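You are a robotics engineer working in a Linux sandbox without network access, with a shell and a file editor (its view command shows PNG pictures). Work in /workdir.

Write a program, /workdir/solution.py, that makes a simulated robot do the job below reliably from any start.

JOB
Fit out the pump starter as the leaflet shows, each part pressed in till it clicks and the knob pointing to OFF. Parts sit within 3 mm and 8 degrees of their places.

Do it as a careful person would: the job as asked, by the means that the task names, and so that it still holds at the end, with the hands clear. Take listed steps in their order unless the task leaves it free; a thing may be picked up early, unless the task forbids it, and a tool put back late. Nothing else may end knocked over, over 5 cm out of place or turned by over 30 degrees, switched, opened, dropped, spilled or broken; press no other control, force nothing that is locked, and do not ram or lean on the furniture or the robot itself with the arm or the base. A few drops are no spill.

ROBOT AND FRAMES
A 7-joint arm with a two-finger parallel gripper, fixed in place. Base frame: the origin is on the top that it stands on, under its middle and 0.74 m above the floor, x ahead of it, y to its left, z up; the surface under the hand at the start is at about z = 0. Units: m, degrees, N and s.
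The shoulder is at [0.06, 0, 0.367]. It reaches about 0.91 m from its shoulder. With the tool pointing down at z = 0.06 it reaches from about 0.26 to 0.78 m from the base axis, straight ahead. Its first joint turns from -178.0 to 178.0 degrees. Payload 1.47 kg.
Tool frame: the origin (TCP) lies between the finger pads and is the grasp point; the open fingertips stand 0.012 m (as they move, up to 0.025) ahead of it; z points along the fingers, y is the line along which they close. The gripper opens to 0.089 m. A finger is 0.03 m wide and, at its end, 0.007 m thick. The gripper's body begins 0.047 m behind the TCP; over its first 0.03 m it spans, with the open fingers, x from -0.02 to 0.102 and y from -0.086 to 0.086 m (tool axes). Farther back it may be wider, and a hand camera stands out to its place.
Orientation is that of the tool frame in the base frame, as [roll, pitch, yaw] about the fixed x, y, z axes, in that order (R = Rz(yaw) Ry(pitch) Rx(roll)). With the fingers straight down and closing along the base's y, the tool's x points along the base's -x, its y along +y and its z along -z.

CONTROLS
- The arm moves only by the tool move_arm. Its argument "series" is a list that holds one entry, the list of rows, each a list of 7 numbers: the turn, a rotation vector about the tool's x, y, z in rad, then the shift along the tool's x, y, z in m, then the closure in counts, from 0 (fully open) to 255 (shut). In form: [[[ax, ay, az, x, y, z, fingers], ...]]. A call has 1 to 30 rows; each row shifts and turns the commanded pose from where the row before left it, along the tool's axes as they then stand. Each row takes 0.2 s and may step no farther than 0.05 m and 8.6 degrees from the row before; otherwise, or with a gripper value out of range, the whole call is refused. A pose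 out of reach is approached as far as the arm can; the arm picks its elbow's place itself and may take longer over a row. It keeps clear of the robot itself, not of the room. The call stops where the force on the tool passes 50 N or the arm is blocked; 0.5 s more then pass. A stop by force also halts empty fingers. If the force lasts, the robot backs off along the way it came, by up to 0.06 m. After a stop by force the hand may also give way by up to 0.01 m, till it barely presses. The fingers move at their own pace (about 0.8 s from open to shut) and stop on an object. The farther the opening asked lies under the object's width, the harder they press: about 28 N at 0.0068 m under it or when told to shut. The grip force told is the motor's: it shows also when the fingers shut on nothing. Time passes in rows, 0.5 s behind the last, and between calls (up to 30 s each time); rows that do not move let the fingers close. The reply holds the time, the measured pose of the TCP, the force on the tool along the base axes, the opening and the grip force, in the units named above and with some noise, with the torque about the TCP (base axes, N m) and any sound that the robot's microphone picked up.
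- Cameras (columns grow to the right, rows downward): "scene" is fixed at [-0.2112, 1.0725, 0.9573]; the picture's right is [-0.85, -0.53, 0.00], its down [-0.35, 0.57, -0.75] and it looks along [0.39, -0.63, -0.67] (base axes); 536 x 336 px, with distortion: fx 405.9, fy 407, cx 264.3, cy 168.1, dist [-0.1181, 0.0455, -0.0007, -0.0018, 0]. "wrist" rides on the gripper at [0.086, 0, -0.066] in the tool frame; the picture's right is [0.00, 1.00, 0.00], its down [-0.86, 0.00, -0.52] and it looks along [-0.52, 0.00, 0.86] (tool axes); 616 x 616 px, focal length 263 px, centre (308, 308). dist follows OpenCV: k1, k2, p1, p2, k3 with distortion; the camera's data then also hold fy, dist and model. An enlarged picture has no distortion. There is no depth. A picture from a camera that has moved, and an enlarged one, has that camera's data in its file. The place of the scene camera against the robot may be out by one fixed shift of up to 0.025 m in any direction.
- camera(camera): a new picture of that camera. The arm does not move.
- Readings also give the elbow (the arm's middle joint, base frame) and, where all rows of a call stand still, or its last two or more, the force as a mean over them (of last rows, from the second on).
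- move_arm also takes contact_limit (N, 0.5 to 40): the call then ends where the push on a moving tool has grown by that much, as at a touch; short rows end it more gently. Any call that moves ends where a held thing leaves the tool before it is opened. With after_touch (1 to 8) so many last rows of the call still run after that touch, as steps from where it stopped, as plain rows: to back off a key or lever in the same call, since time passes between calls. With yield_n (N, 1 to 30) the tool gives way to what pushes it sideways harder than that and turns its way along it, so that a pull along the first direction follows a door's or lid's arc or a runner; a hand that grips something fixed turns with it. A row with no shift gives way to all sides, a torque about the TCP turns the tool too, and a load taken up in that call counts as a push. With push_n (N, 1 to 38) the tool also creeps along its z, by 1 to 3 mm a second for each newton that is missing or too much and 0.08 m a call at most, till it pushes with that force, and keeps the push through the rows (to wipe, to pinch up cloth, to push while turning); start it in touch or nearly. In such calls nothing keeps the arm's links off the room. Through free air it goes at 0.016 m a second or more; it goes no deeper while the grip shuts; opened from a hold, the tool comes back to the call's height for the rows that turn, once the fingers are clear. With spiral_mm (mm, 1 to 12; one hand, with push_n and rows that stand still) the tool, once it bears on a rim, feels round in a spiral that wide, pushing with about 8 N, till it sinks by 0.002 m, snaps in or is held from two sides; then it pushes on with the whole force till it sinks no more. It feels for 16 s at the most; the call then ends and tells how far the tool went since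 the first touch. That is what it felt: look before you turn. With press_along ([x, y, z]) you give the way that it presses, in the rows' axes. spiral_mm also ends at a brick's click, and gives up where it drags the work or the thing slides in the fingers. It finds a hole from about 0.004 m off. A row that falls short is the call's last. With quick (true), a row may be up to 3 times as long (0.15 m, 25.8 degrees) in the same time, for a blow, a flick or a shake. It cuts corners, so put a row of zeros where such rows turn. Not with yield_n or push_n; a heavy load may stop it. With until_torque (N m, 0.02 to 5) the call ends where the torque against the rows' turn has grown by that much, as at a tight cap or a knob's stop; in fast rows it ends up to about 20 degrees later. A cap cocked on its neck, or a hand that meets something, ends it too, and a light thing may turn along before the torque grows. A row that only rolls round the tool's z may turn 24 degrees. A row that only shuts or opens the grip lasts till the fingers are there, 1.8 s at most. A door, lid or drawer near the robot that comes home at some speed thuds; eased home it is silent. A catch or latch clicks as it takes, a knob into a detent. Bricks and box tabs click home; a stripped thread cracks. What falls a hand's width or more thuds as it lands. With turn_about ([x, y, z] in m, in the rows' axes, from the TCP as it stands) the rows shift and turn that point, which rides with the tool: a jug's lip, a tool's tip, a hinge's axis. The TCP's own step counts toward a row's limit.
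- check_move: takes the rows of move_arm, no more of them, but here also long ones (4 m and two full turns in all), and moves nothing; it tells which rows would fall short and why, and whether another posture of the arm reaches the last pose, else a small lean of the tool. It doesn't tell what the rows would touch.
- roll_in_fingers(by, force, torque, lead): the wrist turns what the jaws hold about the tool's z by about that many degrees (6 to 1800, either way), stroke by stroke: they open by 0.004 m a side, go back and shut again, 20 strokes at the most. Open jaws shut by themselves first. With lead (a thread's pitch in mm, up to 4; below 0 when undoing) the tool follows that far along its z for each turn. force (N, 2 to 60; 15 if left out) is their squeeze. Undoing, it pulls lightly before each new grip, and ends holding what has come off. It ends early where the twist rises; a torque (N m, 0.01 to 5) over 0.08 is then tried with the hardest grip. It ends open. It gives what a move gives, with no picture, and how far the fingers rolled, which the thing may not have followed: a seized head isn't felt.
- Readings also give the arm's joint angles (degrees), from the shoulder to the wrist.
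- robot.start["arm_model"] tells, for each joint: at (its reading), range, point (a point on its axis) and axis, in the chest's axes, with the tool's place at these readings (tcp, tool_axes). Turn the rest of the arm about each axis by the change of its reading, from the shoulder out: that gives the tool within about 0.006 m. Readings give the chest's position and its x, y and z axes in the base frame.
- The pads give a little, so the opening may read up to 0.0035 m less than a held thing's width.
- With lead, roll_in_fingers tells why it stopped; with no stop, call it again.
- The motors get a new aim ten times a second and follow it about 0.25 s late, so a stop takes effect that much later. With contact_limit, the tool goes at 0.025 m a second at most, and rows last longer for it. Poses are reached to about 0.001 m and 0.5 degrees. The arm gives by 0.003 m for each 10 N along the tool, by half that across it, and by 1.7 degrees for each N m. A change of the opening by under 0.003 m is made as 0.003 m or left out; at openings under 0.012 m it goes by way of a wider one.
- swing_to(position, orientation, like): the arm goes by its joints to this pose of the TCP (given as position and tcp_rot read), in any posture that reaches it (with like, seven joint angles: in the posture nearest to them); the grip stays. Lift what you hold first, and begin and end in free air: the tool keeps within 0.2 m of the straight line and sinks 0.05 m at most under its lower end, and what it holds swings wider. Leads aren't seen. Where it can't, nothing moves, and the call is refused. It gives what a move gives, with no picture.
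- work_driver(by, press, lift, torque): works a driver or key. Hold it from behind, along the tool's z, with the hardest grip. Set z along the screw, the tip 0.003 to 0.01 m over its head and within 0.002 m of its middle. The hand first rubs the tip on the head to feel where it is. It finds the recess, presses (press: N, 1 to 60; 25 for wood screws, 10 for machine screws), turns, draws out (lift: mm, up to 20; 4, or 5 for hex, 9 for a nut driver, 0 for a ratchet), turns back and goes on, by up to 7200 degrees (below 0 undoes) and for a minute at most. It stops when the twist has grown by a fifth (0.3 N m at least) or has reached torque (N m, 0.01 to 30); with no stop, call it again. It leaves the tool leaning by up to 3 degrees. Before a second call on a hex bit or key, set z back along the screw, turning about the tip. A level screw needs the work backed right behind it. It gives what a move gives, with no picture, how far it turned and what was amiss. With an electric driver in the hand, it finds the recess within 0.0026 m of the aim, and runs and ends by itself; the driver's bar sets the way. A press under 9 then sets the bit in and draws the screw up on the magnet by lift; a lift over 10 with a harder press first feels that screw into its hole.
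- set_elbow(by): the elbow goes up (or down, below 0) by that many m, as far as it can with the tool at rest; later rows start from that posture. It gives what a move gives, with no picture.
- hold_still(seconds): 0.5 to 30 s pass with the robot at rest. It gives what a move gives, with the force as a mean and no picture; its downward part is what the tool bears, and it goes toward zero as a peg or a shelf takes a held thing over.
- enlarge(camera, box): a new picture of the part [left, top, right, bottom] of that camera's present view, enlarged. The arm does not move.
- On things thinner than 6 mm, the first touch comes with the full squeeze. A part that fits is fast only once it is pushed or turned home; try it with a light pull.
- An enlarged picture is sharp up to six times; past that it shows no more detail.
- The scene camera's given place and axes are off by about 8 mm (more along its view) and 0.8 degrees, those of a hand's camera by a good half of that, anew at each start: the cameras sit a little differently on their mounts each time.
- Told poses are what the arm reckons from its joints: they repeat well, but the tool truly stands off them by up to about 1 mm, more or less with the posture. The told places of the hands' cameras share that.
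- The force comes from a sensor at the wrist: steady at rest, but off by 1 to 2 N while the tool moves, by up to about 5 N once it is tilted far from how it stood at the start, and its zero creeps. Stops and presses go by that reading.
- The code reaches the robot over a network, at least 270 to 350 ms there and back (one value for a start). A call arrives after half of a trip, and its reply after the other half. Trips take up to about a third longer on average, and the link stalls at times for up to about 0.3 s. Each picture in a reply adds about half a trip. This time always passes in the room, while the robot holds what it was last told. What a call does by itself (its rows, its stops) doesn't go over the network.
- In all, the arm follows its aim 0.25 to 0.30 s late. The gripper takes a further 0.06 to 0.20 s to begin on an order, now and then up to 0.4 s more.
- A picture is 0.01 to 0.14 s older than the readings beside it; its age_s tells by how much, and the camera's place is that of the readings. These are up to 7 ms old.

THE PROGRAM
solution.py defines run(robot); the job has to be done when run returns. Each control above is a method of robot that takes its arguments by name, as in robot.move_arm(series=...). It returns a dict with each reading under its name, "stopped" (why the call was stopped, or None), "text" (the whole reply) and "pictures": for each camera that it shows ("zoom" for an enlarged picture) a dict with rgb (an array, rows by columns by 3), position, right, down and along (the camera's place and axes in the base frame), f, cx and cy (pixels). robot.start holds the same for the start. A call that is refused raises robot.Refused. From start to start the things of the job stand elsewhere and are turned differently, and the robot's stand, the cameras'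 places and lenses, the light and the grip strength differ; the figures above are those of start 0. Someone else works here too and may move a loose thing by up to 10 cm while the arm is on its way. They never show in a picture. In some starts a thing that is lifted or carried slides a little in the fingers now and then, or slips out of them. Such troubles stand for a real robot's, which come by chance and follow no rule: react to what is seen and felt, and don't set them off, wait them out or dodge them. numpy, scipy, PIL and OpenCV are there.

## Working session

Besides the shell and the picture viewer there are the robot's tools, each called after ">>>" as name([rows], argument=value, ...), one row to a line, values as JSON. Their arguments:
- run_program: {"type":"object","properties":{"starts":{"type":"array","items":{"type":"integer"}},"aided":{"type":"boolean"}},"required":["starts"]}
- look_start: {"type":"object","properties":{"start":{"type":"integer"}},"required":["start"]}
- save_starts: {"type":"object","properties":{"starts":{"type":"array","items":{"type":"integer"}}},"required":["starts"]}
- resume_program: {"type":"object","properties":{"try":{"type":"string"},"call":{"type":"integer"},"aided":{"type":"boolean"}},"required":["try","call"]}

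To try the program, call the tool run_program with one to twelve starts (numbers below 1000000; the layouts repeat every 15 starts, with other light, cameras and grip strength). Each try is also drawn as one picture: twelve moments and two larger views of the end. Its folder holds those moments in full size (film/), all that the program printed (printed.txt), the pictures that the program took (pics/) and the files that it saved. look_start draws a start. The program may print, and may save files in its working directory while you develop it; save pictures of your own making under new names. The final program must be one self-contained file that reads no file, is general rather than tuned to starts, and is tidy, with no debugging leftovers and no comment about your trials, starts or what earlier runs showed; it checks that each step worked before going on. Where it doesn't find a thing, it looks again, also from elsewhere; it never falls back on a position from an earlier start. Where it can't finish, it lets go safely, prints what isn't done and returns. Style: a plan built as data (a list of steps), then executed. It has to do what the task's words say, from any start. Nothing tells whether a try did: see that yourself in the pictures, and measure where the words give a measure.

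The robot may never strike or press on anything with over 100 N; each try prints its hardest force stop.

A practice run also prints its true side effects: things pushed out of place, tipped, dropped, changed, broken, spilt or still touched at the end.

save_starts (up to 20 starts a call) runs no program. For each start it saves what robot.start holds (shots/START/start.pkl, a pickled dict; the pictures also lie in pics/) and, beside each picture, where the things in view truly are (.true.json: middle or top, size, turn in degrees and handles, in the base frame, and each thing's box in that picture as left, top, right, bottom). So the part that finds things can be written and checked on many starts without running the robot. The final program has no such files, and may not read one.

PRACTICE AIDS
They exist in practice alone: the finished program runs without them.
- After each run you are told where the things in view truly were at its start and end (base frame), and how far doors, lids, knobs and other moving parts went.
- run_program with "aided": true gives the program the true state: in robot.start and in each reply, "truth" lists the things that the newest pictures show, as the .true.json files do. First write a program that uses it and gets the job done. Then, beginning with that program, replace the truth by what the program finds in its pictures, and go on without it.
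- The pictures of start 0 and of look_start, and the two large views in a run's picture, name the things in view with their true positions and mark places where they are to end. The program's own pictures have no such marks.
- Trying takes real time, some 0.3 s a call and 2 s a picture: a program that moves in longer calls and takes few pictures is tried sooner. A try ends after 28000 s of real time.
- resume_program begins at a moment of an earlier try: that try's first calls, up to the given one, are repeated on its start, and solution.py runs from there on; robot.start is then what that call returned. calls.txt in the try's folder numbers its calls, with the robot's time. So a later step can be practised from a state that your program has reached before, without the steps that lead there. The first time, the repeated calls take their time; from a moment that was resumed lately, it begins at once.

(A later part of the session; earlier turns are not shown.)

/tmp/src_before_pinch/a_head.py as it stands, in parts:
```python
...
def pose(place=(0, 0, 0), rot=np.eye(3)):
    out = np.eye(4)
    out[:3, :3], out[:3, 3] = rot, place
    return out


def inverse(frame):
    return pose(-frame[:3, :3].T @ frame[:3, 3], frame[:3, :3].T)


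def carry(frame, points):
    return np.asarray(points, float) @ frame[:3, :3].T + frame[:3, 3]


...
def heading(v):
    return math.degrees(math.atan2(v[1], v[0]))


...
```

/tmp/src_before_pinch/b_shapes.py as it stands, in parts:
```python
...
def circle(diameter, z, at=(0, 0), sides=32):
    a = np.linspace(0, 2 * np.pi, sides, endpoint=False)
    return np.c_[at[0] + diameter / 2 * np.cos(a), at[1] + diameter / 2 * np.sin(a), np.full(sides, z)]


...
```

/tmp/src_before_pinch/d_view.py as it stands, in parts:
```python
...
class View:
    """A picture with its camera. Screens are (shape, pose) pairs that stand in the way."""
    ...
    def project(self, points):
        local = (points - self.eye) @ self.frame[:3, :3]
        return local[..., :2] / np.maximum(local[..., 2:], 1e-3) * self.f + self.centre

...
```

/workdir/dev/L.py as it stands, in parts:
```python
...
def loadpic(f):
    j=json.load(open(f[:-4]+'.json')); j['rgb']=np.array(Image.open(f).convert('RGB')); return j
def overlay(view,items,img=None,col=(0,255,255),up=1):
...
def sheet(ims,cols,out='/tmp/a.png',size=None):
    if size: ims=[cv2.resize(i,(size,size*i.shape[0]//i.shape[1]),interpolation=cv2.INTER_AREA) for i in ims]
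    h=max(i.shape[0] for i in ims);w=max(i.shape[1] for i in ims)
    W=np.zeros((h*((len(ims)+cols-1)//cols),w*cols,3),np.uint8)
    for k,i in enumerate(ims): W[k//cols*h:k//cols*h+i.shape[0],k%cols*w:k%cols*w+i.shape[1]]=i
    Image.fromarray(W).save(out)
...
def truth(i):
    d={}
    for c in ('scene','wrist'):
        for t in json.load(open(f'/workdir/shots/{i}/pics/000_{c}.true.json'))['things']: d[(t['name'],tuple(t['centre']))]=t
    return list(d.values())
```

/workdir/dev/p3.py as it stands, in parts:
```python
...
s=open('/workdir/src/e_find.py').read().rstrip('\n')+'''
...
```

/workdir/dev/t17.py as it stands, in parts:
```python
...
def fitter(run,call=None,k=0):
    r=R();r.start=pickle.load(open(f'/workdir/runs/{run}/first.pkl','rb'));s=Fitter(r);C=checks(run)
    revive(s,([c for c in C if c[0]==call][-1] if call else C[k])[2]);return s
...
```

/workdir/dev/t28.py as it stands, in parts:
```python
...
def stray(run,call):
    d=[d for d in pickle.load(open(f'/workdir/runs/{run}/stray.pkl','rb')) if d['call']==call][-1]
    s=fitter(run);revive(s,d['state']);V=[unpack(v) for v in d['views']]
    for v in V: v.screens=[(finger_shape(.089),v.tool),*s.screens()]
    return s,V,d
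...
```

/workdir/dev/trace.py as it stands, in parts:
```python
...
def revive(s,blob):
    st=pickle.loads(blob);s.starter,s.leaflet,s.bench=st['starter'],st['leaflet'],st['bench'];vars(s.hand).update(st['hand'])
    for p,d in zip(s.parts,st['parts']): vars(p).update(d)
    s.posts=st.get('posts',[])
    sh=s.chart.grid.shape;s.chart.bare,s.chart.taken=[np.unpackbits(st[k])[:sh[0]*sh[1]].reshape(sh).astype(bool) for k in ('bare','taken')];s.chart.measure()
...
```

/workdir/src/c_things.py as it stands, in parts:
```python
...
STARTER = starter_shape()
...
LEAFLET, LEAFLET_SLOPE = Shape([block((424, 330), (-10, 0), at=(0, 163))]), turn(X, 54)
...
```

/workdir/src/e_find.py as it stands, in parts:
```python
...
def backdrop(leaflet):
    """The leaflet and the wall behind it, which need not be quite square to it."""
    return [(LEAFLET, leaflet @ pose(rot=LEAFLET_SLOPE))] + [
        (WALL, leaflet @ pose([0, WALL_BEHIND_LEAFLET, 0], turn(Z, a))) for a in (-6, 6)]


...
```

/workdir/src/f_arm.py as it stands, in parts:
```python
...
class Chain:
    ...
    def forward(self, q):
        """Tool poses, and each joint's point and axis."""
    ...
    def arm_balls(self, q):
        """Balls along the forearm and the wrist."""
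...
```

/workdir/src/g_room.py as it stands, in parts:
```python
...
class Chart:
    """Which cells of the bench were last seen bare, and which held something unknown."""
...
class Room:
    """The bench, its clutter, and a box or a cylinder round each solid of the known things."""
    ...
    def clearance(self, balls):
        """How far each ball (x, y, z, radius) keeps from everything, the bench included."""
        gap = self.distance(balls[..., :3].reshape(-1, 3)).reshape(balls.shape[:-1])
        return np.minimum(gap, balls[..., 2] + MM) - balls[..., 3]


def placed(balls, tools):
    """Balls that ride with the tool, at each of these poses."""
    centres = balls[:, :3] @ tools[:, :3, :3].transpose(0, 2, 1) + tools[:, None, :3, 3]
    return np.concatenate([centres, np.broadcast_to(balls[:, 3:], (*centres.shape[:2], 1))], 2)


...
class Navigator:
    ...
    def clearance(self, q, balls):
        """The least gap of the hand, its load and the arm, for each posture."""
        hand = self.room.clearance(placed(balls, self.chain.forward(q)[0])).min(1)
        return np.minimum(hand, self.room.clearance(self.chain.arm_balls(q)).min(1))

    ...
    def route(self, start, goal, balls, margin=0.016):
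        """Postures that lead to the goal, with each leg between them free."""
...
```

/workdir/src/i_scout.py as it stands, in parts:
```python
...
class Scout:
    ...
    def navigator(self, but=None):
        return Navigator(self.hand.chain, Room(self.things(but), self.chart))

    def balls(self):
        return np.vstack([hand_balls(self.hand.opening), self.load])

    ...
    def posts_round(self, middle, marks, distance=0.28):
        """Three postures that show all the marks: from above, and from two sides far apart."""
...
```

View /workdir/runs/031_start72/film.png

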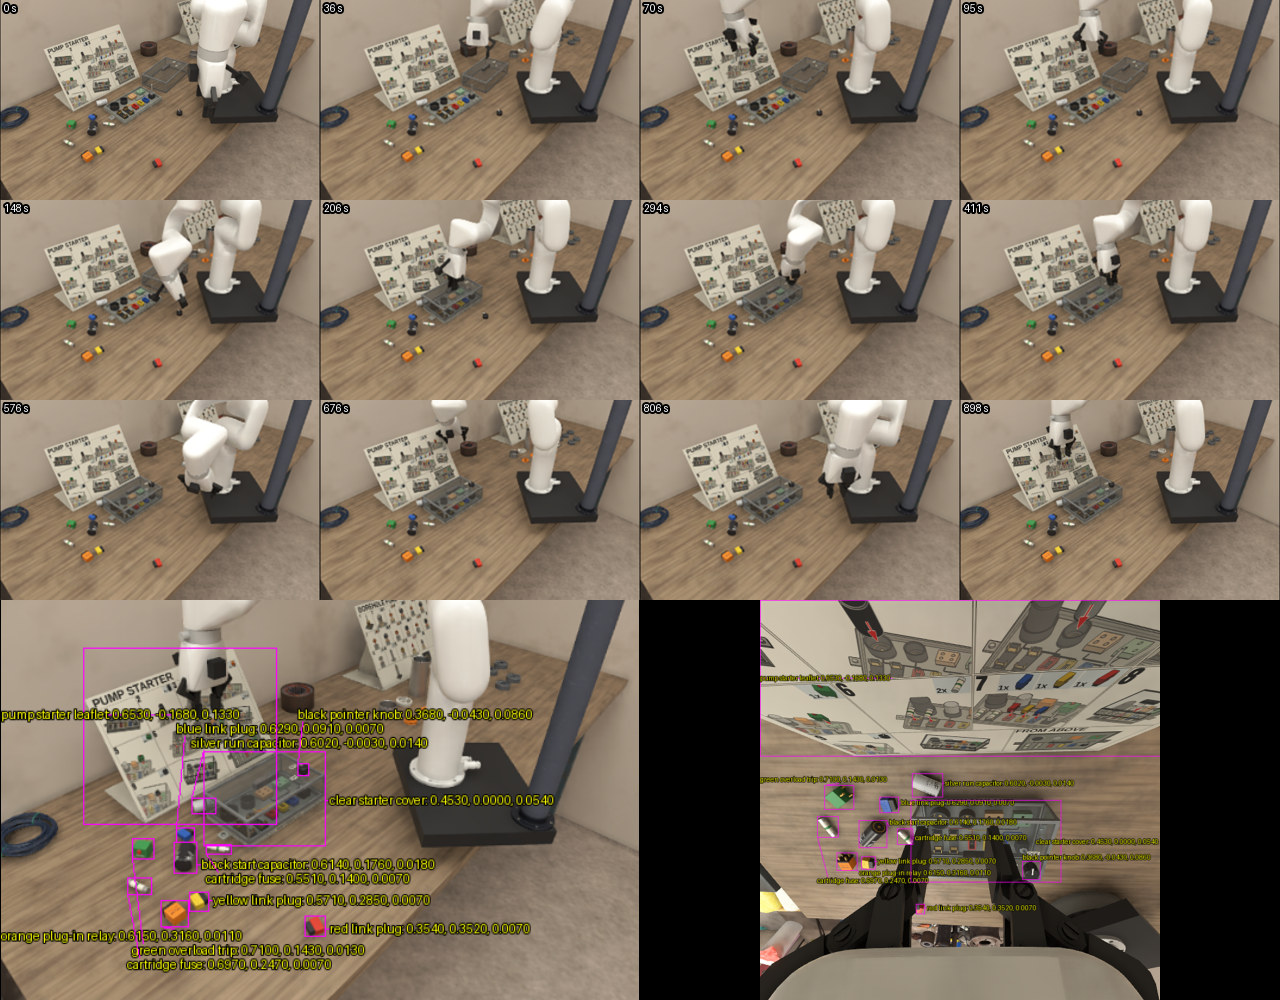

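```bash
cd /workdir/dev; ls ../shots | tr '\n' ' '; cat > /tmp/x.py <<'E'
from L import *
names=set()
for i in range(15):
    T=truth(i)
    names|={t['name'] for t in T}
print(names)
t=truth(0)[0];print(t)
E
OMP_NUM_THREADS=1 PYTHONPATH=.:$PYTHONPATH python3 /tmp/x.py
cat > /tmp/y.py <<'E'
from t17 import *
import os
seen={}
for d in sorted(glob.glob('/workdir/runs/0[23]*')):
    run=d.split('/')[-1];n=int(run.split('start')[1].split('_')[0])%15
    if n in seen or not os.path.exists(d+'/check.pkl'): continue
    try: s=fitter(run)
    except Exception as e: continue
    if any(p.frame is None or p.fitted for p in s.parts): continue
    seen[n]=run
    P=np.array([carry(inverse(s.starter)@p.frame,p.kind.shape.middle) for p in s.parts])
    print(n,run,'starter',s.starter[:2,3],'%.0f'%heading(s.starter[:3,0]),'x',P[:,0].min().round(2),P[:,0].max().round(2),'y',P[:,1].min().round(2),P[:,1].max().round(2),'cover',P[-2,:2],'leaf',(inverse(s.starter)@s.leaflet)[:2,3],'%.0f'%heading((inverse(s.starter)@s.leaflet)[:3,0]),'base',inverse(s.starter)[:2,3], 'r',np.linalg.norm([carry(p.frame,p.kind.shape.middle)[:2] for p in s.parts],axis=1).max().round(2))
print(seen)
E
OMP_NUM_THREADS=1 PYTHONPATH=.:$PYTHONPATH python3 /tmp/y.py
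```

```text
0 1 10 11 12 13 14 2 3 4 5 6 7 8 9 {'black start capacitor', 'silver run capacitor', 'pump starter leaflet', 'black pointer knob', 'cartridge fuse', 'blue link plug', 'green overload trip', 'yellow link plug', 'orange plug-in relay', 'clear starter cover', 'red link plug'}
{'name': 'black start capacitor', 'centre': [0.414, 0.443, 0.018], 'size': [0.036, 0.036, 0.056], 'yaw': -111.0, 'tilt': 90, 'foot_top_z': [0.0, 0.036], 'box': [286, 297, 316, 335]}
10 021_start25 starter [0.32 0.17] -90 x -0.47 0.31 y -0.13 0.12 cover [ 0.31 -0.08] leaf [-0.05  0.18] 0 base [ 0.17 -0.32] r 0.71
5 021_start35 starter [ 0.37 -0.22] 180 x -0.46 0.32 y -0.24 0.15 cover [0.32 0.05] leaf [0.04 0.21] -2 base [ 0.37 -0.22] r 0.84
6 021_start36 starter [ 0.37 -0.27] 180 x -0.43 0.33 y -0.29 0.12 cover [ 0.33 -0.01] leaf [0.13 0.17] -6 base [ 0.37 -0.27] r 0.82
0 021_start45 starter [0.32 0.17] -90 x -0.38 0.26 y -0.15 0.26 cover [ 0.26 -0.08] leaf [0.03 0.18] -9 base [ 0.17 -0.32] r 0.74
4 021_start49 starter [ 0.53 -0.08] -45 x -0.41 0.32 y -0.19 0.18 cover [0.32 0.07] leaf [-0.05  0.16] 3 base [-0.43 -0.32] r 0.84
7 021_start52 starter [0.42 0.03] -135 x -0.45 0.33 y -0.16 0.16 cover [0.33 0.06] leaf [-0.04  0.21] 0 base [ 0.32 -0.27] r 0.84
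1 024_start1 starter [ 0.42 -0.27] 180 x -0.34 0.29 y -0.24 0.19 cover [0.29 0.06] leaf [-0.    0.19] 0 base [ 0.42 -0.27] r 0.85
3 024_start3 starter [ 0.39 -0.29] -45 x -0.43 0.29 y -0.2 0.2 cover [ 0.29 -0.06] leaf [0.01 0.21] -1 base [-0.48 -0.07] r 0.77
8 024_start8 starter [ 0.32 -0.27] -180 x -0.49 0.29 y -0.18 0.14 cover [0.29 0.09] leaf [-0.01  0.2 ] -2 base [ 0.32 -0.27] r 0.86
2 028_start62 starter [0.49 0.11] -135 x -0.38 0.26 y -0.21 0.22 cover [0.26 0.04] leaf [0.02 0.2 ] -1 base [ 0.42 -0.27] r 0.85
9 028_start69 starter [ 0.53 -0.08] -45 x -0.47 0.32 y -0.19 0.16 cover [ 0.32 -0.09] leaf [0.04 0.2 ] 0 base [-0.43 -0.32] r 0.78
11 030_start71 starter [ 0.47 -0.27] -180 x -0.35 0.26 y -0.17 0.12 cover [0.26 0.05] leaf [-0.04  0.21] -0 base [ 0.47 -0.27] r 0.88
12 030_start72 starter [ 0.45 -0.  ] -135 x -0.35 0.28 y -0.32 0.11 cover [0.28 0.04] leaf [-0.03  0.16] -1 base [ 0.32 -0.32] r 0.74
13 030_start73 starter [ 0.27 -0.32] -180 x -0.45 0.3 y -0.2 0.16 cover [0.3  0.08] leaf [0.01 0.2 ] 2 base [ 0.27 -0.32] r 0.83
14 030_start74 starter [0.49 0.04] -135 x -0.34 0.29 y -0.27 0.22 cover [ 0.29 -0.01] leaf [0.05 0.15] -2 base [ 0.37 -0.32] r 0.86
{10: '021_start25', 5: '021_start35', 6: '021_start36', 0: '021_start45', 4: '021_start49', 7: '021_start52', 1: '024_start1', 3: '024_start3', 8: '024_start8', 2: '028_start62', 9: '028_start69', 11: '030_start71', 12: '030_start72', 13: '030_start73', 14: '030_start74'}
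```

```bash
cd /workdir/dev; cat > /tmp/y.py <<'E'
from t17 import *
seen={10: '021_start25', 5: '021_start35', 6: '021_start36', 0: '021_start45', 4: '021_start49', 7: '021_start52', 1: '024_start1', 3: '024_start3', 8: '024_start8', 2: '028_start62', 9: '028_start69', 11: '030_start71', 12: '030_start72', 13: '030_start73', 14: '030_start74'}
ims=[]
for n in sorted(seen):
    s=fitter(seen[n]);v=View(s.first_pictures['scene']);img=v.rgb.copy()
    for x,c in ((-.7,(255,0,0)),(-.55,(0,255,0)),(.55,(0,255,0)),(.7,(255,0,0))):
        P=carry(s.starter,[(x,y,0) for y in np.arange(-.3,.35,.01)])
        ok=((P-v.eye)@v.frame[:3,2])>0.2
        for u,w in v.project(P[ok]):
            if abs(u)<2000 and abs(w)<2000: cv2.circle(img,(int(u),int(w)),1,c,-1)
    cv2.putText(img,str(n),(3,20),0,.7,(255,255,0));ims.append(img)
sheet(ims,3)
E
OMP_NUM_THREADS=1 PYTHONPATH=.:$PYTHONPATH python3 /tmp/y.py
```

```text
(no output)
```

View /tmp/a.png

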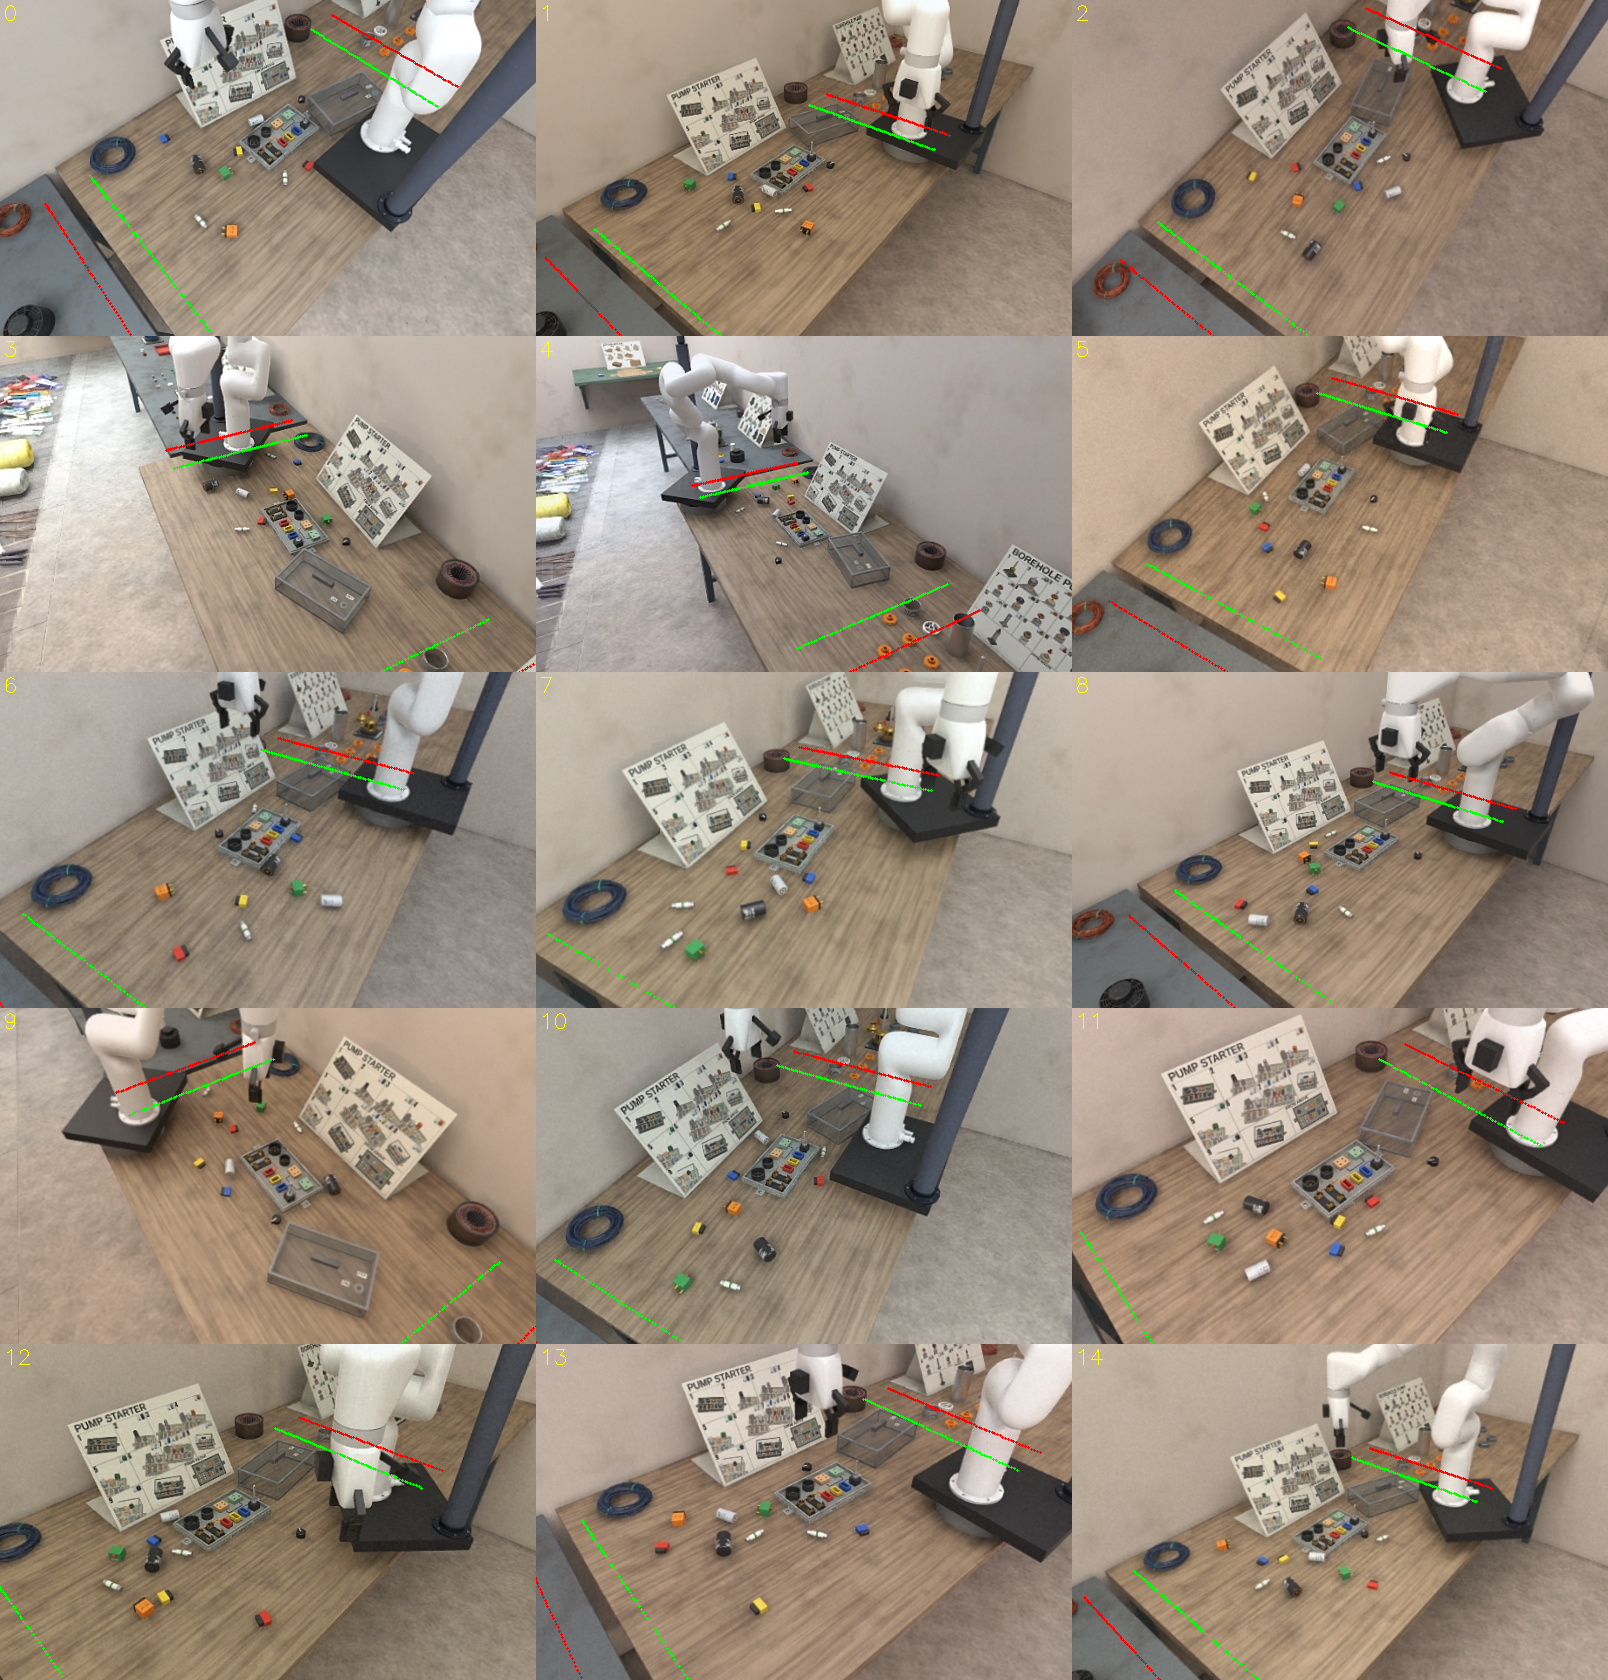

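```bash
cd /workdir/dev; cat > /tmp/y.py <<'E'
from t17 import *
fs=sorted(glob.glob('/workdir/runs/031_start72/film/*.png'))
I=[np.array(Image.open(f).convert('RGB')).astype(int) for f in fs];print(I[0].shape)
ims=[np.clip(np.abs(I[k]-I[0])*4,0,255).astype(np.uint8) for k in (7,8,9,10)]
sheet(ims,2,size=640)
s=fitter('031_start72')
for f in sorted(glob.glob('/workdir/runs/031_start72/pics/*.json')):
    n=int(f.split('/')[-1][:3]) if f.split('/')[-1][:3].isdigit() else 0
    if 300<n<480:
        j=json.load(open(f))
        if 'position' in j: print(n,carry(inverse(s.leaflet),np.array(j['position'])),np.array(j['along'])@s.leaflet[:3,:3],end=' | ')
E
OMP_NUM_THREADS=1 PYTHONPATH=.:$PYTHONPATH python3 /tmp/y.py; sed -n 1,200p ../src/d_view.py | sed -n 1,110p
```

```text
(400, 640, 3)
301 [ 0.12 -0.09  0.17] [ 0.02 -0.68 -0.73] | 302 [ 0.12 -0.09  0.17] [ 0.02 -0.68 -0.73] | 312 [ 0.12 -0.09  0.16] [ 0.02 -0.68 -0.74] | 316 [ 0.12 -0.09  0.19] [ 0.02 -0.68 -0.74] | 319 [ 0.12 -0.19  0.45] [-0.2  -0.3  -0.93] | 320 [ 0.12 -0.19  0.45] [-0.2  -0.3  -0.93] | 322 [ 0.12 -0.19  0.36] [-0.29 -0.21 -0.93] | 331 [ 0.03 -0.16  0.31] [ 0.2   0.3  -0.93] | 335 [ 0.21 -0.11  0.24] [-0.31 -0.09 -0.95] | 344 [-0.11 -0.27  0.24] [ 0.26  0.19 -0.95] | 348 [ 0.04 -0.26  0.36] [-0.34 -0.1  -0.93] | 349 [ 0.04 -0.26  0.36] [-0.34 -0.1  -0.93] | 351 [ 0.03 -0.06  0.36] [-0.35 -0.1  -0.93] | 353 [ 0.28 -0.05  0.36] [-0.36  0.03 -0.93] | 356 [ 0.04 -0.46  0.36] [-0.2  -0.3  -0.93] | 358 [-0.21 -0.27  0.36] [-0.08 -0.35 -0.93] | 360 [-0.22 -0.07  0.36] [-0.09 -0.35 -0.93] | 361 [-0.22 -0.07  0.36] [-0.09 -0.35 -0.93] | 365 [ 0.53 -0.25  0.36] [-0.16  0.33 -0.93] | 366 [ 0.53 -0.25  0.36] [-0.16  0.33 -0.93] | 367 [ 0.53 -0.25  0.36] [-0.16  0.33 -0.93] | 369 [ 0.53 -0.05  0.36] [-0.33  0.15 -0.93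] | 370 [ 0.53 -0.05  0.36] [-0.33  0.15 -0.93] | 371 [ 0.53 -0.05  0.36] [-0.33  0.15 -0.93] | 375 [-0.21 -0.46  0.36] [ 0.36 -0.02 -0.93] | 376 [-0.21 -0.46  0.36] [ 0.36 -0.02 -0.93] | 381 [ 0.54 -0.44  0.36] [ 0.2   0.31 -0.93] | 388 [-0.46 -0.27  0.36] [ 0.36 -0.02 -0.93] | 390 [-0.36 -0.12  0.34] [ 0.02 -0.01 -1.  ] | 391 [-0.36 -0.12  0.34] [ 0.02 -0.01 -1.  ] | 393 [-0.46 -0.47  0.36] [ 0.36 -0.02 -0.93] | 394 [-0.46 -0.47  0.36] [ 0.36 -0.02 -0.93] | 402 [ 0.17 -0.44  0.28] [-0.02 -0.   -1.  ] | 411 [ 0.24 -0.24  0.23] [ 0.04 -0.32 -0.95] | 414 [ 0.1  -0.34  0.23] [ 0.3  -0.13 -0.95] | 424 [ 0.63 -0.07  0.29] [-0.36  0.03 -0.93] | 428 [ 0.45 -0.06  0.23] [ 0.32 -0.01 -0.95] | 437 [ 0.76 -0.2   0.23] [-0.23  0.23 -0.95] | 444 [ 0.66 -0.04  0.3 ] [-0.2  -0.3  -0.93] | 449 [ 0.74 -0.2   0.23] [-0.14  0.29 -0.95] | 458 [ 0.48 -0.03  0.23] [ 0.33 -0.02 -0.95] | 467 [-0.34  0.03  0.28] [ 0.02 -0.01 -1.  ] | 471 [-0.39 -0.08  0.23] [-0.04  0.32 -0.95] | 476 [-0.28 -0.03  0.23] [-0.23  0.22 -0.95] | # ---------------------------------------------------------------------------------------------
# Pictures and the fitting of shapes to their edges
# ---------------------------------------------------------------------------------------------

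class View:
    """A picture with its camera. Screens are (shape, pose) pairs that stand in the way."""

    def __init__(self, picture, mount=np.zeros(6), screens=()):
        self.rgb = np.ascontiguousarray(picture["rgb"])
        self.f = picture["f"]
        self.centre = np.array([picture["cx"], picture["cy"]]) - 0.5
        if picture.get("dist") is not None:
            plain = np.array([[self.f, 0, self.centre[0]], [0, self.f, self.centre[1]], [0, 0, 1]])
            lens = plain.copy()
            lens[1, 1] = picture.get("fy", self.f)
            self.rgb = cv2.undistort(self.rgb, lens, np.array(picture["dist"], float), None, plain)
        axes = np.column_stack([picture[k] for k in ("right", "down", "along")])
        self.told = pose(picture["position"], Rotation.from_matrix(axes).as_matrix())
        self.size = np.array(self.rgb.shape[1::-1])
        self.screens = list(screens)
        self.remount(mount)
        light = np.log(cv2.GaussianBlur(self.rgb.astype(np.float32), (0, 0), 0.7) + 25)
        self.tones = light @ np.float32([[0.33, 0.9, -0.45], [0.34, -0.9, -0.45], [0.33, 0, 0.9]])

    def remount(self, mount):
        """Correct the told camera pose by a step in the camera's own axes."""
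        self.frame = self.told @ pose(mount[:3], turn_by(mount[3:]))
        self.eye = self.frame[:3, 3]

    def project(self, points):
        local = (points - self.eye) @ self.frame[:3, :3]
        return local[..., :2] / np.maximum(local[..., 2:], 1e-3) * self.f + self.centre

    def on_level(self, pixels, z):
        """Where the rays of these pixels meet the level plane at height z."""
        flat = (np.asarray(pixels, float) - self.centre) / self.f
        rays = np.concatenate([flat, np.ones_like(flat[..., :1])], -1) @ self.frame[:3, :3].T
        return self.eye + rays * (z - self.eye[2]) / np.minimum(rays[..., 2:], -1e-3)

    def scale_at(self, point):
        """Pixels per metre."""
        return self.f / max((point - self.eye) @ self.frame[:3, 2], 0.02)

    def holds(self, pixels, border=0):
        return ((pixels >= border) & (pixels <= self.size - 1 - border)).all(-1)

    def fill(self, mask, solid, frame, value=1):
        """Paint a solid's silhouette into a mask of the picture's size."""
        corners = carry(frame, solid.corners)
        ahead = (corners - self.eye) @ self.frame[:3, 2] > 0.015
        if not ahead.all():
            edges = carry(frame, solid.edges)
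            a, b = ((edges - self.eye) @ self.frame[:3, 2] - 0.015).T
            cut = a * b < 0
            crossings = edges[cut, 0] + (edges[cut, 1] - edges[cut, 0]) * (a[cut] / (a - b)[cut])[:, None]
            corners = np.vstack([corners[ahead], crossings])
        if len(corners) > 2:
            hull = cv2.convexHull(self.project(corners).astype(np.float32))
            cv2.fillConvexPoly(mask, (hull * 8).round().astype(np.int32), value, shift=3)

    def silhouettes(self, things):
        mask = np.zeros(self.rgb.shape[:2], np.uint8)
        for shape, frame in things:
            for solid in shape.solids:
                self.fill(mask, solid, frame)
        return mask

    def cropped(self, point, half_width, scale):
        """A small square view round a point, with that many pixels per metre there."""
        zoom, side = scale / self.scale_at(point), int(2 * half_width * scale)
        corner = self.project(point) * zoom - (side - 1) / 2
        warp = np.c_[zoom * np.eye(2), -corner]
        crop = copy.copy(self)
        crop.rgb = cv2.warpAffine(cv2.GaussianBlur(self.rgb, (0, 0), max(0.4 / zoom, 0.3)), warp, (side, side))
        crop.f, crop.centre, crop.size = self.f * zoom, self.centre * zoom - corner, np.array([side, side])
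        crop.tones = None
        return crop

    def screened(self, points):
        hidden = np.zeros(len(points), bool)
        for shape, frame in self.screens:
            back = inverse(frame)
            hidden |= shape.hides(carry(back, points), carry(back, self.eye), grow=0.8 * MM)
        return hidden


class EdgeMatch:
    """The steps of colour that a view shows across a shape's expected contour."""
    CHOICES = 3

    def __init__(self, view, shape, frame, reach):
        scale = view.scale_at(carry(frame, shape.middle))
        spacing = max(3 / scale, shape.radius / 32)
        points, along = shape.contour(carry(inverse(frame), view.eye), spacing)
        world = carry(frame, points)
        pixels = view.project(world)
        tangent = view.project(carry(frame, points + along * 1e-4)) - pixels
        speed = np.linalg.norm(tangent, axis=1)
        keep = view.holds(pixels, 4) & (speed > 0.2e-4 * scale) & ~view.screened(world)
        self.view, self.scale, self.points, self.pixels = view, scale, points[keep], pixels[keep]
        self.seen = keep.mean() if len(keep) else 0
        tangent = tangent[keep] / speed[keep, None]
        self.normals = tangent[:, ::-1] * [1, -1]
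        self.offsets = self.strength = np.zeros((0, self.CHOICES))
        if keep.any():
            self.scan(tangent, max(3, int(reach * scale + 1)))

    def scan(self, tangent, half):
        across = np.arange(-half - 2, half + 3)
        grid = (self.pixels[:, None, None] + self.normals[:, None, None] * across[:, None]
```

View /tmp/a.png

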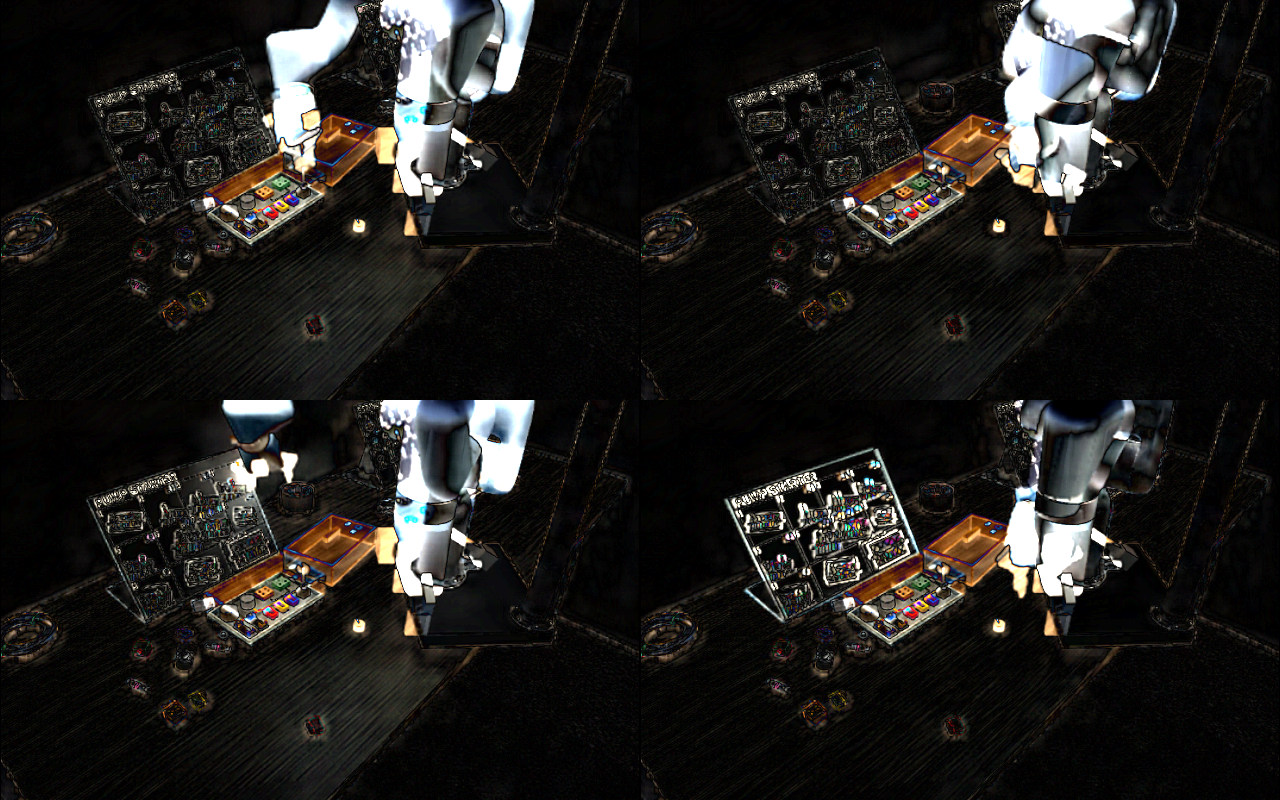

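```bash
cd /workdir/dev; sed -n '408,418p' ../runs/031_start72/calls.txt; cat > /tmp/y.py <<'E'
from t17 import *
run='031_start72'
S=pickle.load(open(f'/workdir/runs/{run}/stray.pkl','rb'))
s=fitter(run);print([(d['call'],np.round(d['middle'],2).tolist()) for d in S])
d=[d for d in S if d['call']==410][0];revive(s,d['state'])
place=np.array([d for d in S if d['call']==427][0]['middle'][0])
s.hand.opening=.088
posts=s.posts_round(place,place[None])
q0=s.hand.posture;print(np.degrees(q0))
R=s.navigator().route(q0,posts[0],s.balls());print(np.degrees(R))
room=Room([backdrop(s.leaflet)[0]],Chart())
for a,b in zip([q0,*R],R):
    q=np.linspace(a,b,12);T=s.hand.chain.forward(q)[0]
    print('hand',room.clearance(placed(s.balls(),T)).min(1)*1e3,'\narm',room.clearance(s.hand.chain.arm_balls(q)).min(1)*1e3)
    print(carry(inverse(s.leaflet),T[:,:3,3]).T)
ims=[]
for n in (360,351,353):
    v=View(loadpic(f'/workdir/runs/{run}/pics/{n}_wrist.png'),s.hand.mount);ims.append(overlay(v,[backdrop(s.leaflet)[0]],col=(255,0,255)))
v=View(s.first_pictures['scene']);ims.append(overlay(v,[backdrop(s.leaflet)[0],(STARTER,s.starter)],col=(255,0,255)))
sheet(ims,2)
print([t for t in truth(12) if 'leaf' in t['name']][0]);print(carry(s.leaflet@pose(rot=LEAFLET_SLOPE),LEAFLET.middle))
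E
OMP_NUM_THREADS=1 PYTHONPATH=.:$PYTHONPATH python3 /tmp/y.py
```

```text
408 666.8 s swing_to
409 668.2 s hold_still
410 668.5 s enlarge
411 671.6 s move_arm
412 673.2 s swing_to
413 675.9 s swing_to
414 677.8 s swing_to
415 679.6 s swing_to
416 681.1 s swing_to
417 682.5 s hold_still
418 682.8 s enlarge
[(302, []), (368, [[0.11, 0.03, 0.02]]), (390, [[0.08, -0.47, 0.02]]), (410, [[0.08, -0.52, 0.02]]), (427, [[0.95, 0.12, 0.02]]), (459, [[0.5, -0.12, 0.1], [0.47, -0.16, 0.09], [0.56, -0.06, 0.1]]), (503, [[0.5, -0.12, 0.1], [0.47, -0.16, 0.09], [0.56, -0.06, 0.1]])]
[-46.   24.1  -2.  132.4 -69.2  54.2 150.5]
[[-45.56   8.1   -0.75 137.01 -61.87  60.18 138.84]
 [ 10.95  30.93  -1.5   96.41 -10.44  23.36  18.42]
 [ 11.11  50.93  -2.09  78.17  -9.39  21.57  18.1 ]]
hand [103.24 111.97 120.6  129.09 137.5  145.81 154.01 162.11 170.1  177.96 185.67 193.24] 
arm [134.28 138.69 143.25 147.96 152.81 264.01 272.21 280.35 288.41 296.4  304.31 312.13]
[[ 0.48  0.48  0.48  0.48  0.48  0.48  0.48  0.48  0.47  0.47  0.47  0.47]
 [-0.03 -0.03 -0.03 -0.03 -0.03 -0.03 -0.03 -0.03 -0.03 -0.03 -0.04 -0.04]
 [ 0.12  0.13  0.14  0.15  0.16  0.16  0.17  0.18  0.19  0.2   0.2   0.21]]
hand [193.24 159.41  93.48  50.73  18.73  17.8   26.76  45.3   64.91  81.69 107.94 146.01] 
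arm [312.13 322.1  332.4  342.95 353.42 356.53 359.45 362.19 364.75 367.12 369.32 371.33]
[[ 0.47  0.42  0.36  0.3   0.23  0.16  0.09  0.01 -0.06 -0.13 -0.2  -0.26]
 [-0.04 -0.    0.02  0.05  0.06  0.07  0.08  0.07  0.06  0.03  0.   -0.03]
 [ 0.21  0.2   0.2   0.2   0.2   0.2   0.21  0.21  0.22  0.24  0.25  0.27]]
hand [146.01 139.95 134.16 128.58 122.95 117.31 111.93 106.9  102.24  97.99  94.16  90.8 ] 
arm [371.33 364.13 356.71 349.08 341.24 333.21 324.98 316.57 307.99 299.24 290.33 281.27]
[[-0.26 -0.27 -0.27 -0.28 -0.28 -0.29 -0.29 -0.3  -0.3  -0.3  -0.31 -0.31]
 [-0.03 -0.03 -0.03 -0.02 -0.02 -0.02 -0.01 -0.01 -0.01 -0.   -0.    0.  ]
 [ 0.27  0.26  0.25  0.25  0.24  0.23  0.22  0.21  0.2   0.2   0.19  0.18]]
{'name': 'pump starter leaflet', 'centre': [0.645, -0.166, 0.133], 'size': [0.42, 0.193, 0.265], 'yaw': -136.0, 'tilt': 0, 'foot_top_z': [0.0, 0.265], 'box': [0, 203, 300, 553]}
[ 0.66 -0.17  0.13]
```

View /tmp/a.png

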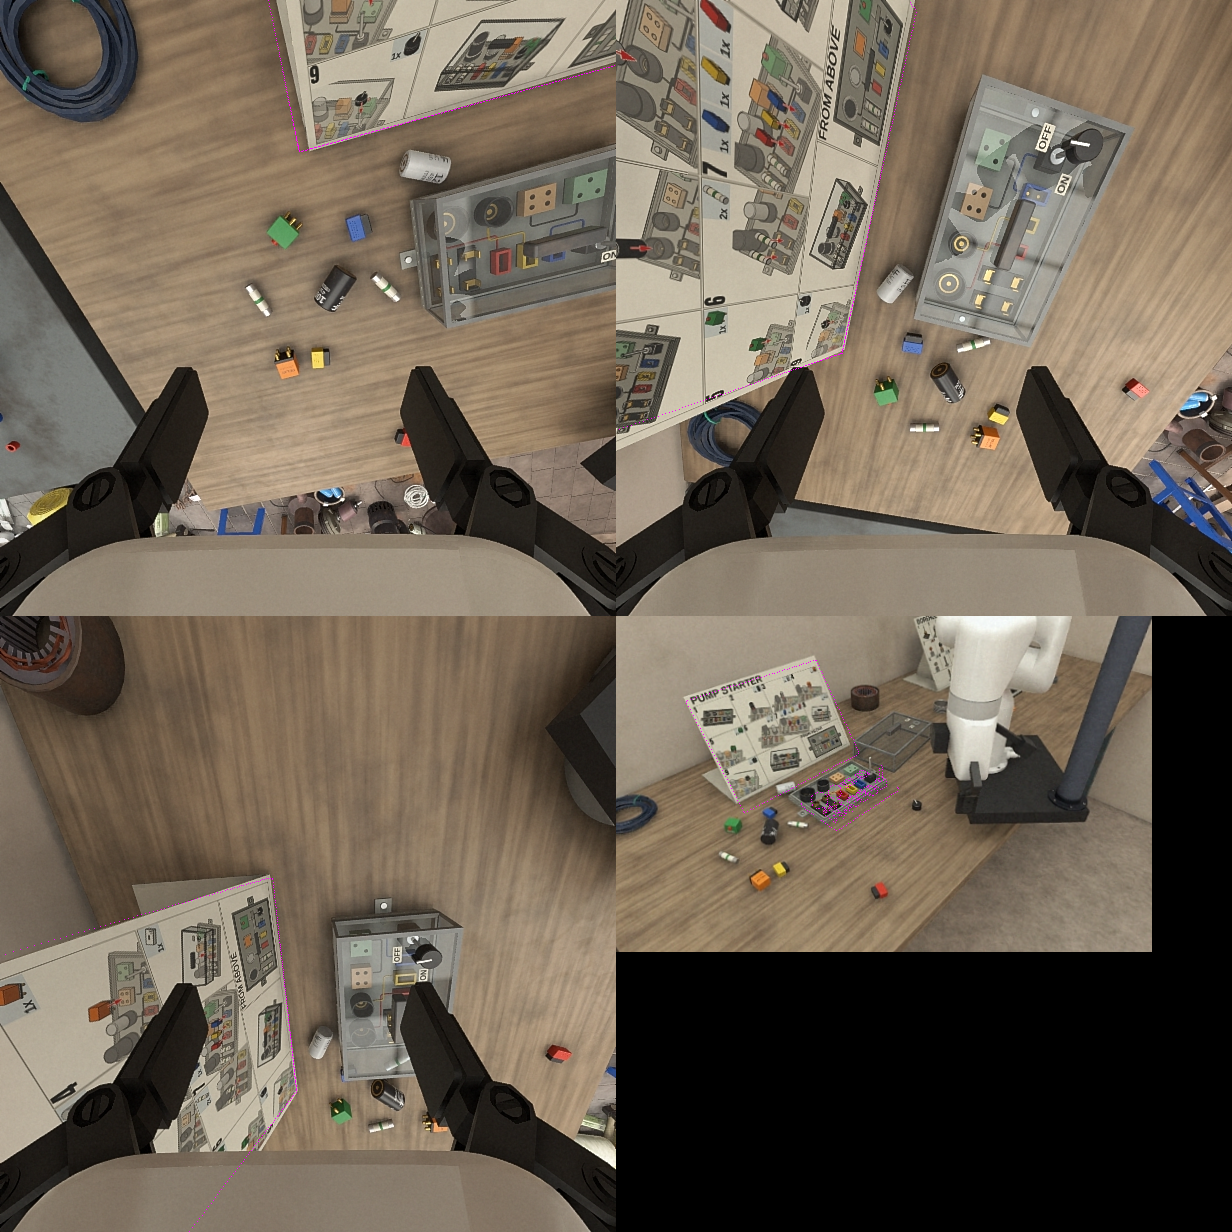

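```bash
cd /workdir/runs; for f in */trace.txt; do awk -v r=${f%/*} '/^==/{p=$2" "$3} /TUMBLED/{print r,p,$2,$3,$4,$5; n=3; next} n>0 && /confirm|SETBACK/{print "      ->",$1,$2,$3; n=0}' $f; done | tail -90 | cut -c1-90; grep -h -B1 -A0 "passed its limit" */trace.txt | grep "limit at" | grep -v SETBACK | cut -c1-100
```

```text
018_start11 start capacitor a0.81 s1.00 up [0.
      -> confirm #129 a0.99
018_start11 overload trip a0.29 s0.75 up [-0.34
      -> SETBACK #578 fit
018_start11 overload trip a0.31 s0.77 up [-0.94
      -> SETBACK #754 fit
018_start11 overload trip a0.41 s0.69 up [
      -> SETBACK #798 fit
018_start13 start capacitor a0.15 s1.00 up [
      -> confirm #125 a0.94
018_start13 start capacitor a0.71 s0.97 up [-0.
      -> confirm #163 a0.96
018_start13 run capacitor a0.83 s0.98 up [0.
      -> confirm #404 a0.94
018_start13 run capacitor a0.09 s0.78 up [-0.
      -> confirm #444 a0.98
018_start13 first fuse a0.76 s0.91 up [0.
      -> confirm #839 a0.89
018_start13 second fuse a0.78 s0.73 up [0.
      -> confirm #971 a0.96
018_start9 start capacitor a0.11 s1.00 up [0.
      -> SETBACK #167 fit
018_start9 start capacitor a0.09 s0.99 up [0.
      -> SETBACK #216 fit
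018_start9 start capacitor a0.10 s1.00 up [0.
      -> SETBACK #265 fit
018_start9 start capacitor a0.11 s1.00 up [0.
      -> SETBACK #314 fit
018_start9 start capacitor a0.11 s1.00 up [
      -> SETBACK #363 fit
018_start9 start capacitor a0.11 s1.00 up [-0.
      -> SETBACK #412 fit
018_start9 start capacitor a0.11 s1.00 up [-0.
      -> SETBACK #461 fit
021_start36 overload trip #419 a0.88 s0.99 share1.10
      -> confirm #423 a1.00
024_start1 knob call #1023 a0.91 s1.00 share0.96
      -> confirm #1027 a0.93
024_start1 knob call #1054 a0.91 s1.00 share0.87
      -> confirm #1058 a0.99
024_start1 knob call #1089 a0.92 s1.00 share0.96
      -> confirm #1094 a0.96
024_start8 knob call #1735 a0.67 s1.00 share0.93
      -> confirm #1738 a0.93
024_start8 knob call #1770 a0.80 s1.00 share0.92
      -> confirm #1773 a0.86
024_start8 knob call #1798 a0.83 s1.00 share0.95
      -> confirm #1802 a0.72
024_start8 knob call #1830 a0.83 s1.00 share0.93
      -> confirm #1834 a0.97
026_start1 knob call #948 a0.90 s1.00 share0.86
      -> confirm #951 a0.99
026_start1 knob call #983 a0.73 s1.00 share0.93
      -> confirm #986 a0.72
026_start10 knob call #1064 a0.73 s1.00 share0.85
      -> confirm #1070 a0.75
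026_start10 knob call #1144 a0.89 s1.00 share0.98
      -> confirm #1150 a0.92
026_start3 knob call #927 a0.59 s1.00 share0.62
      -> confirm #930 a0.66
026_start8 start capacitor #117 a0.55 s0.50 share0.45
      -> confirm #120 a0.89
026_start8 knob call #1005 a0.58 s1.00 share0.89
      -> confirm #1008 a0.69
026_start8 knob call #1106 a0.75 s1.00 share0.92
      -> confirm #1109 a0.91
026_start8 knob call #1137 a0.75 s1.00 share0.93
      -> confirm #1140 a0.98
028_start63 overload trip #412 a0.98 s1.00 share1.01
      -> confirm #416 a1.00
029_start62 knob call #990 a0.88 s1.00 share0.86
      -> confirm #994 a0.72
029_start64 knob call #906 a0.97 s1.00 share0.96
      -> confirm #910 a0.79
030_start73 knob call #872 a0.80 s1.00 share0.94
      -> confirm #878 a1.00
031_start72 knob call #368 a0.00 s0.38 share0.09
031_start72 knob call #390 a0.26 s1.00 share-0.20
031_start72 knob call #410 a0.20 s1.00 share-0.24
031_start72 knob call #427 a0.42 s1.00 share0.17
      -> SETBACK #438 again
031_start72 knob call #459 a0.35 s0.98 share0.05
031_start72 knob call #459 a0.28 s1.00 share0.13
031_start72 knob call #459 a0.58 s1.00 share0.06
      -> confirm #478 a0.00
031_start72 knob call #503 a0.30 s1.00 share0.03
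031_start72 knob call #503 a0.32 s1.00 share0.17
031_start72 knob call #503 a0.56 s1.00 share0.24
      -> confirm #509 a0.34
   #976 t1526 move_arm stops so far: 1, the hardest at 70 N / stopped in row 4: the force on the too
   #978 t1530 swing_to stops so far: 2, the hardest at 124 N / stopped: the force on the tool passed
   #980 t1533 swing_to stops so far: 3, the hardest at 124 N / stopped: the force on the tool passed
   #982 t1536 swing_to stops so far: 4, the hardest at 124 N / stopped: the force on the tool passed
   #606 t898 move_arm stops so far: 1, the hardest at 51 N / stopped in row 1: the force on the tool
   #316 t460 move_arm stops so far: 1, the hardest at 50 N / stopped in row 2: the force on the tool
   #209 t335 move_arm stopped in row 1: the force on the tool passed its limit at 101 N (the reading
   #438 t725 swing_to stopped: the force on the tool passed its limit at 88 N (the readings are from
   #439 t727 swing_to stopped: the force on the tool passed its limit at 50 N (the readings are from
   #186 t295 move_arm stopped in row 1: the force on the tool passed its limit at 50 N (the readings
   #476 t713 move_arm stopped in row 1: the force on the tool passed its limit at 50 N (the readings
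```

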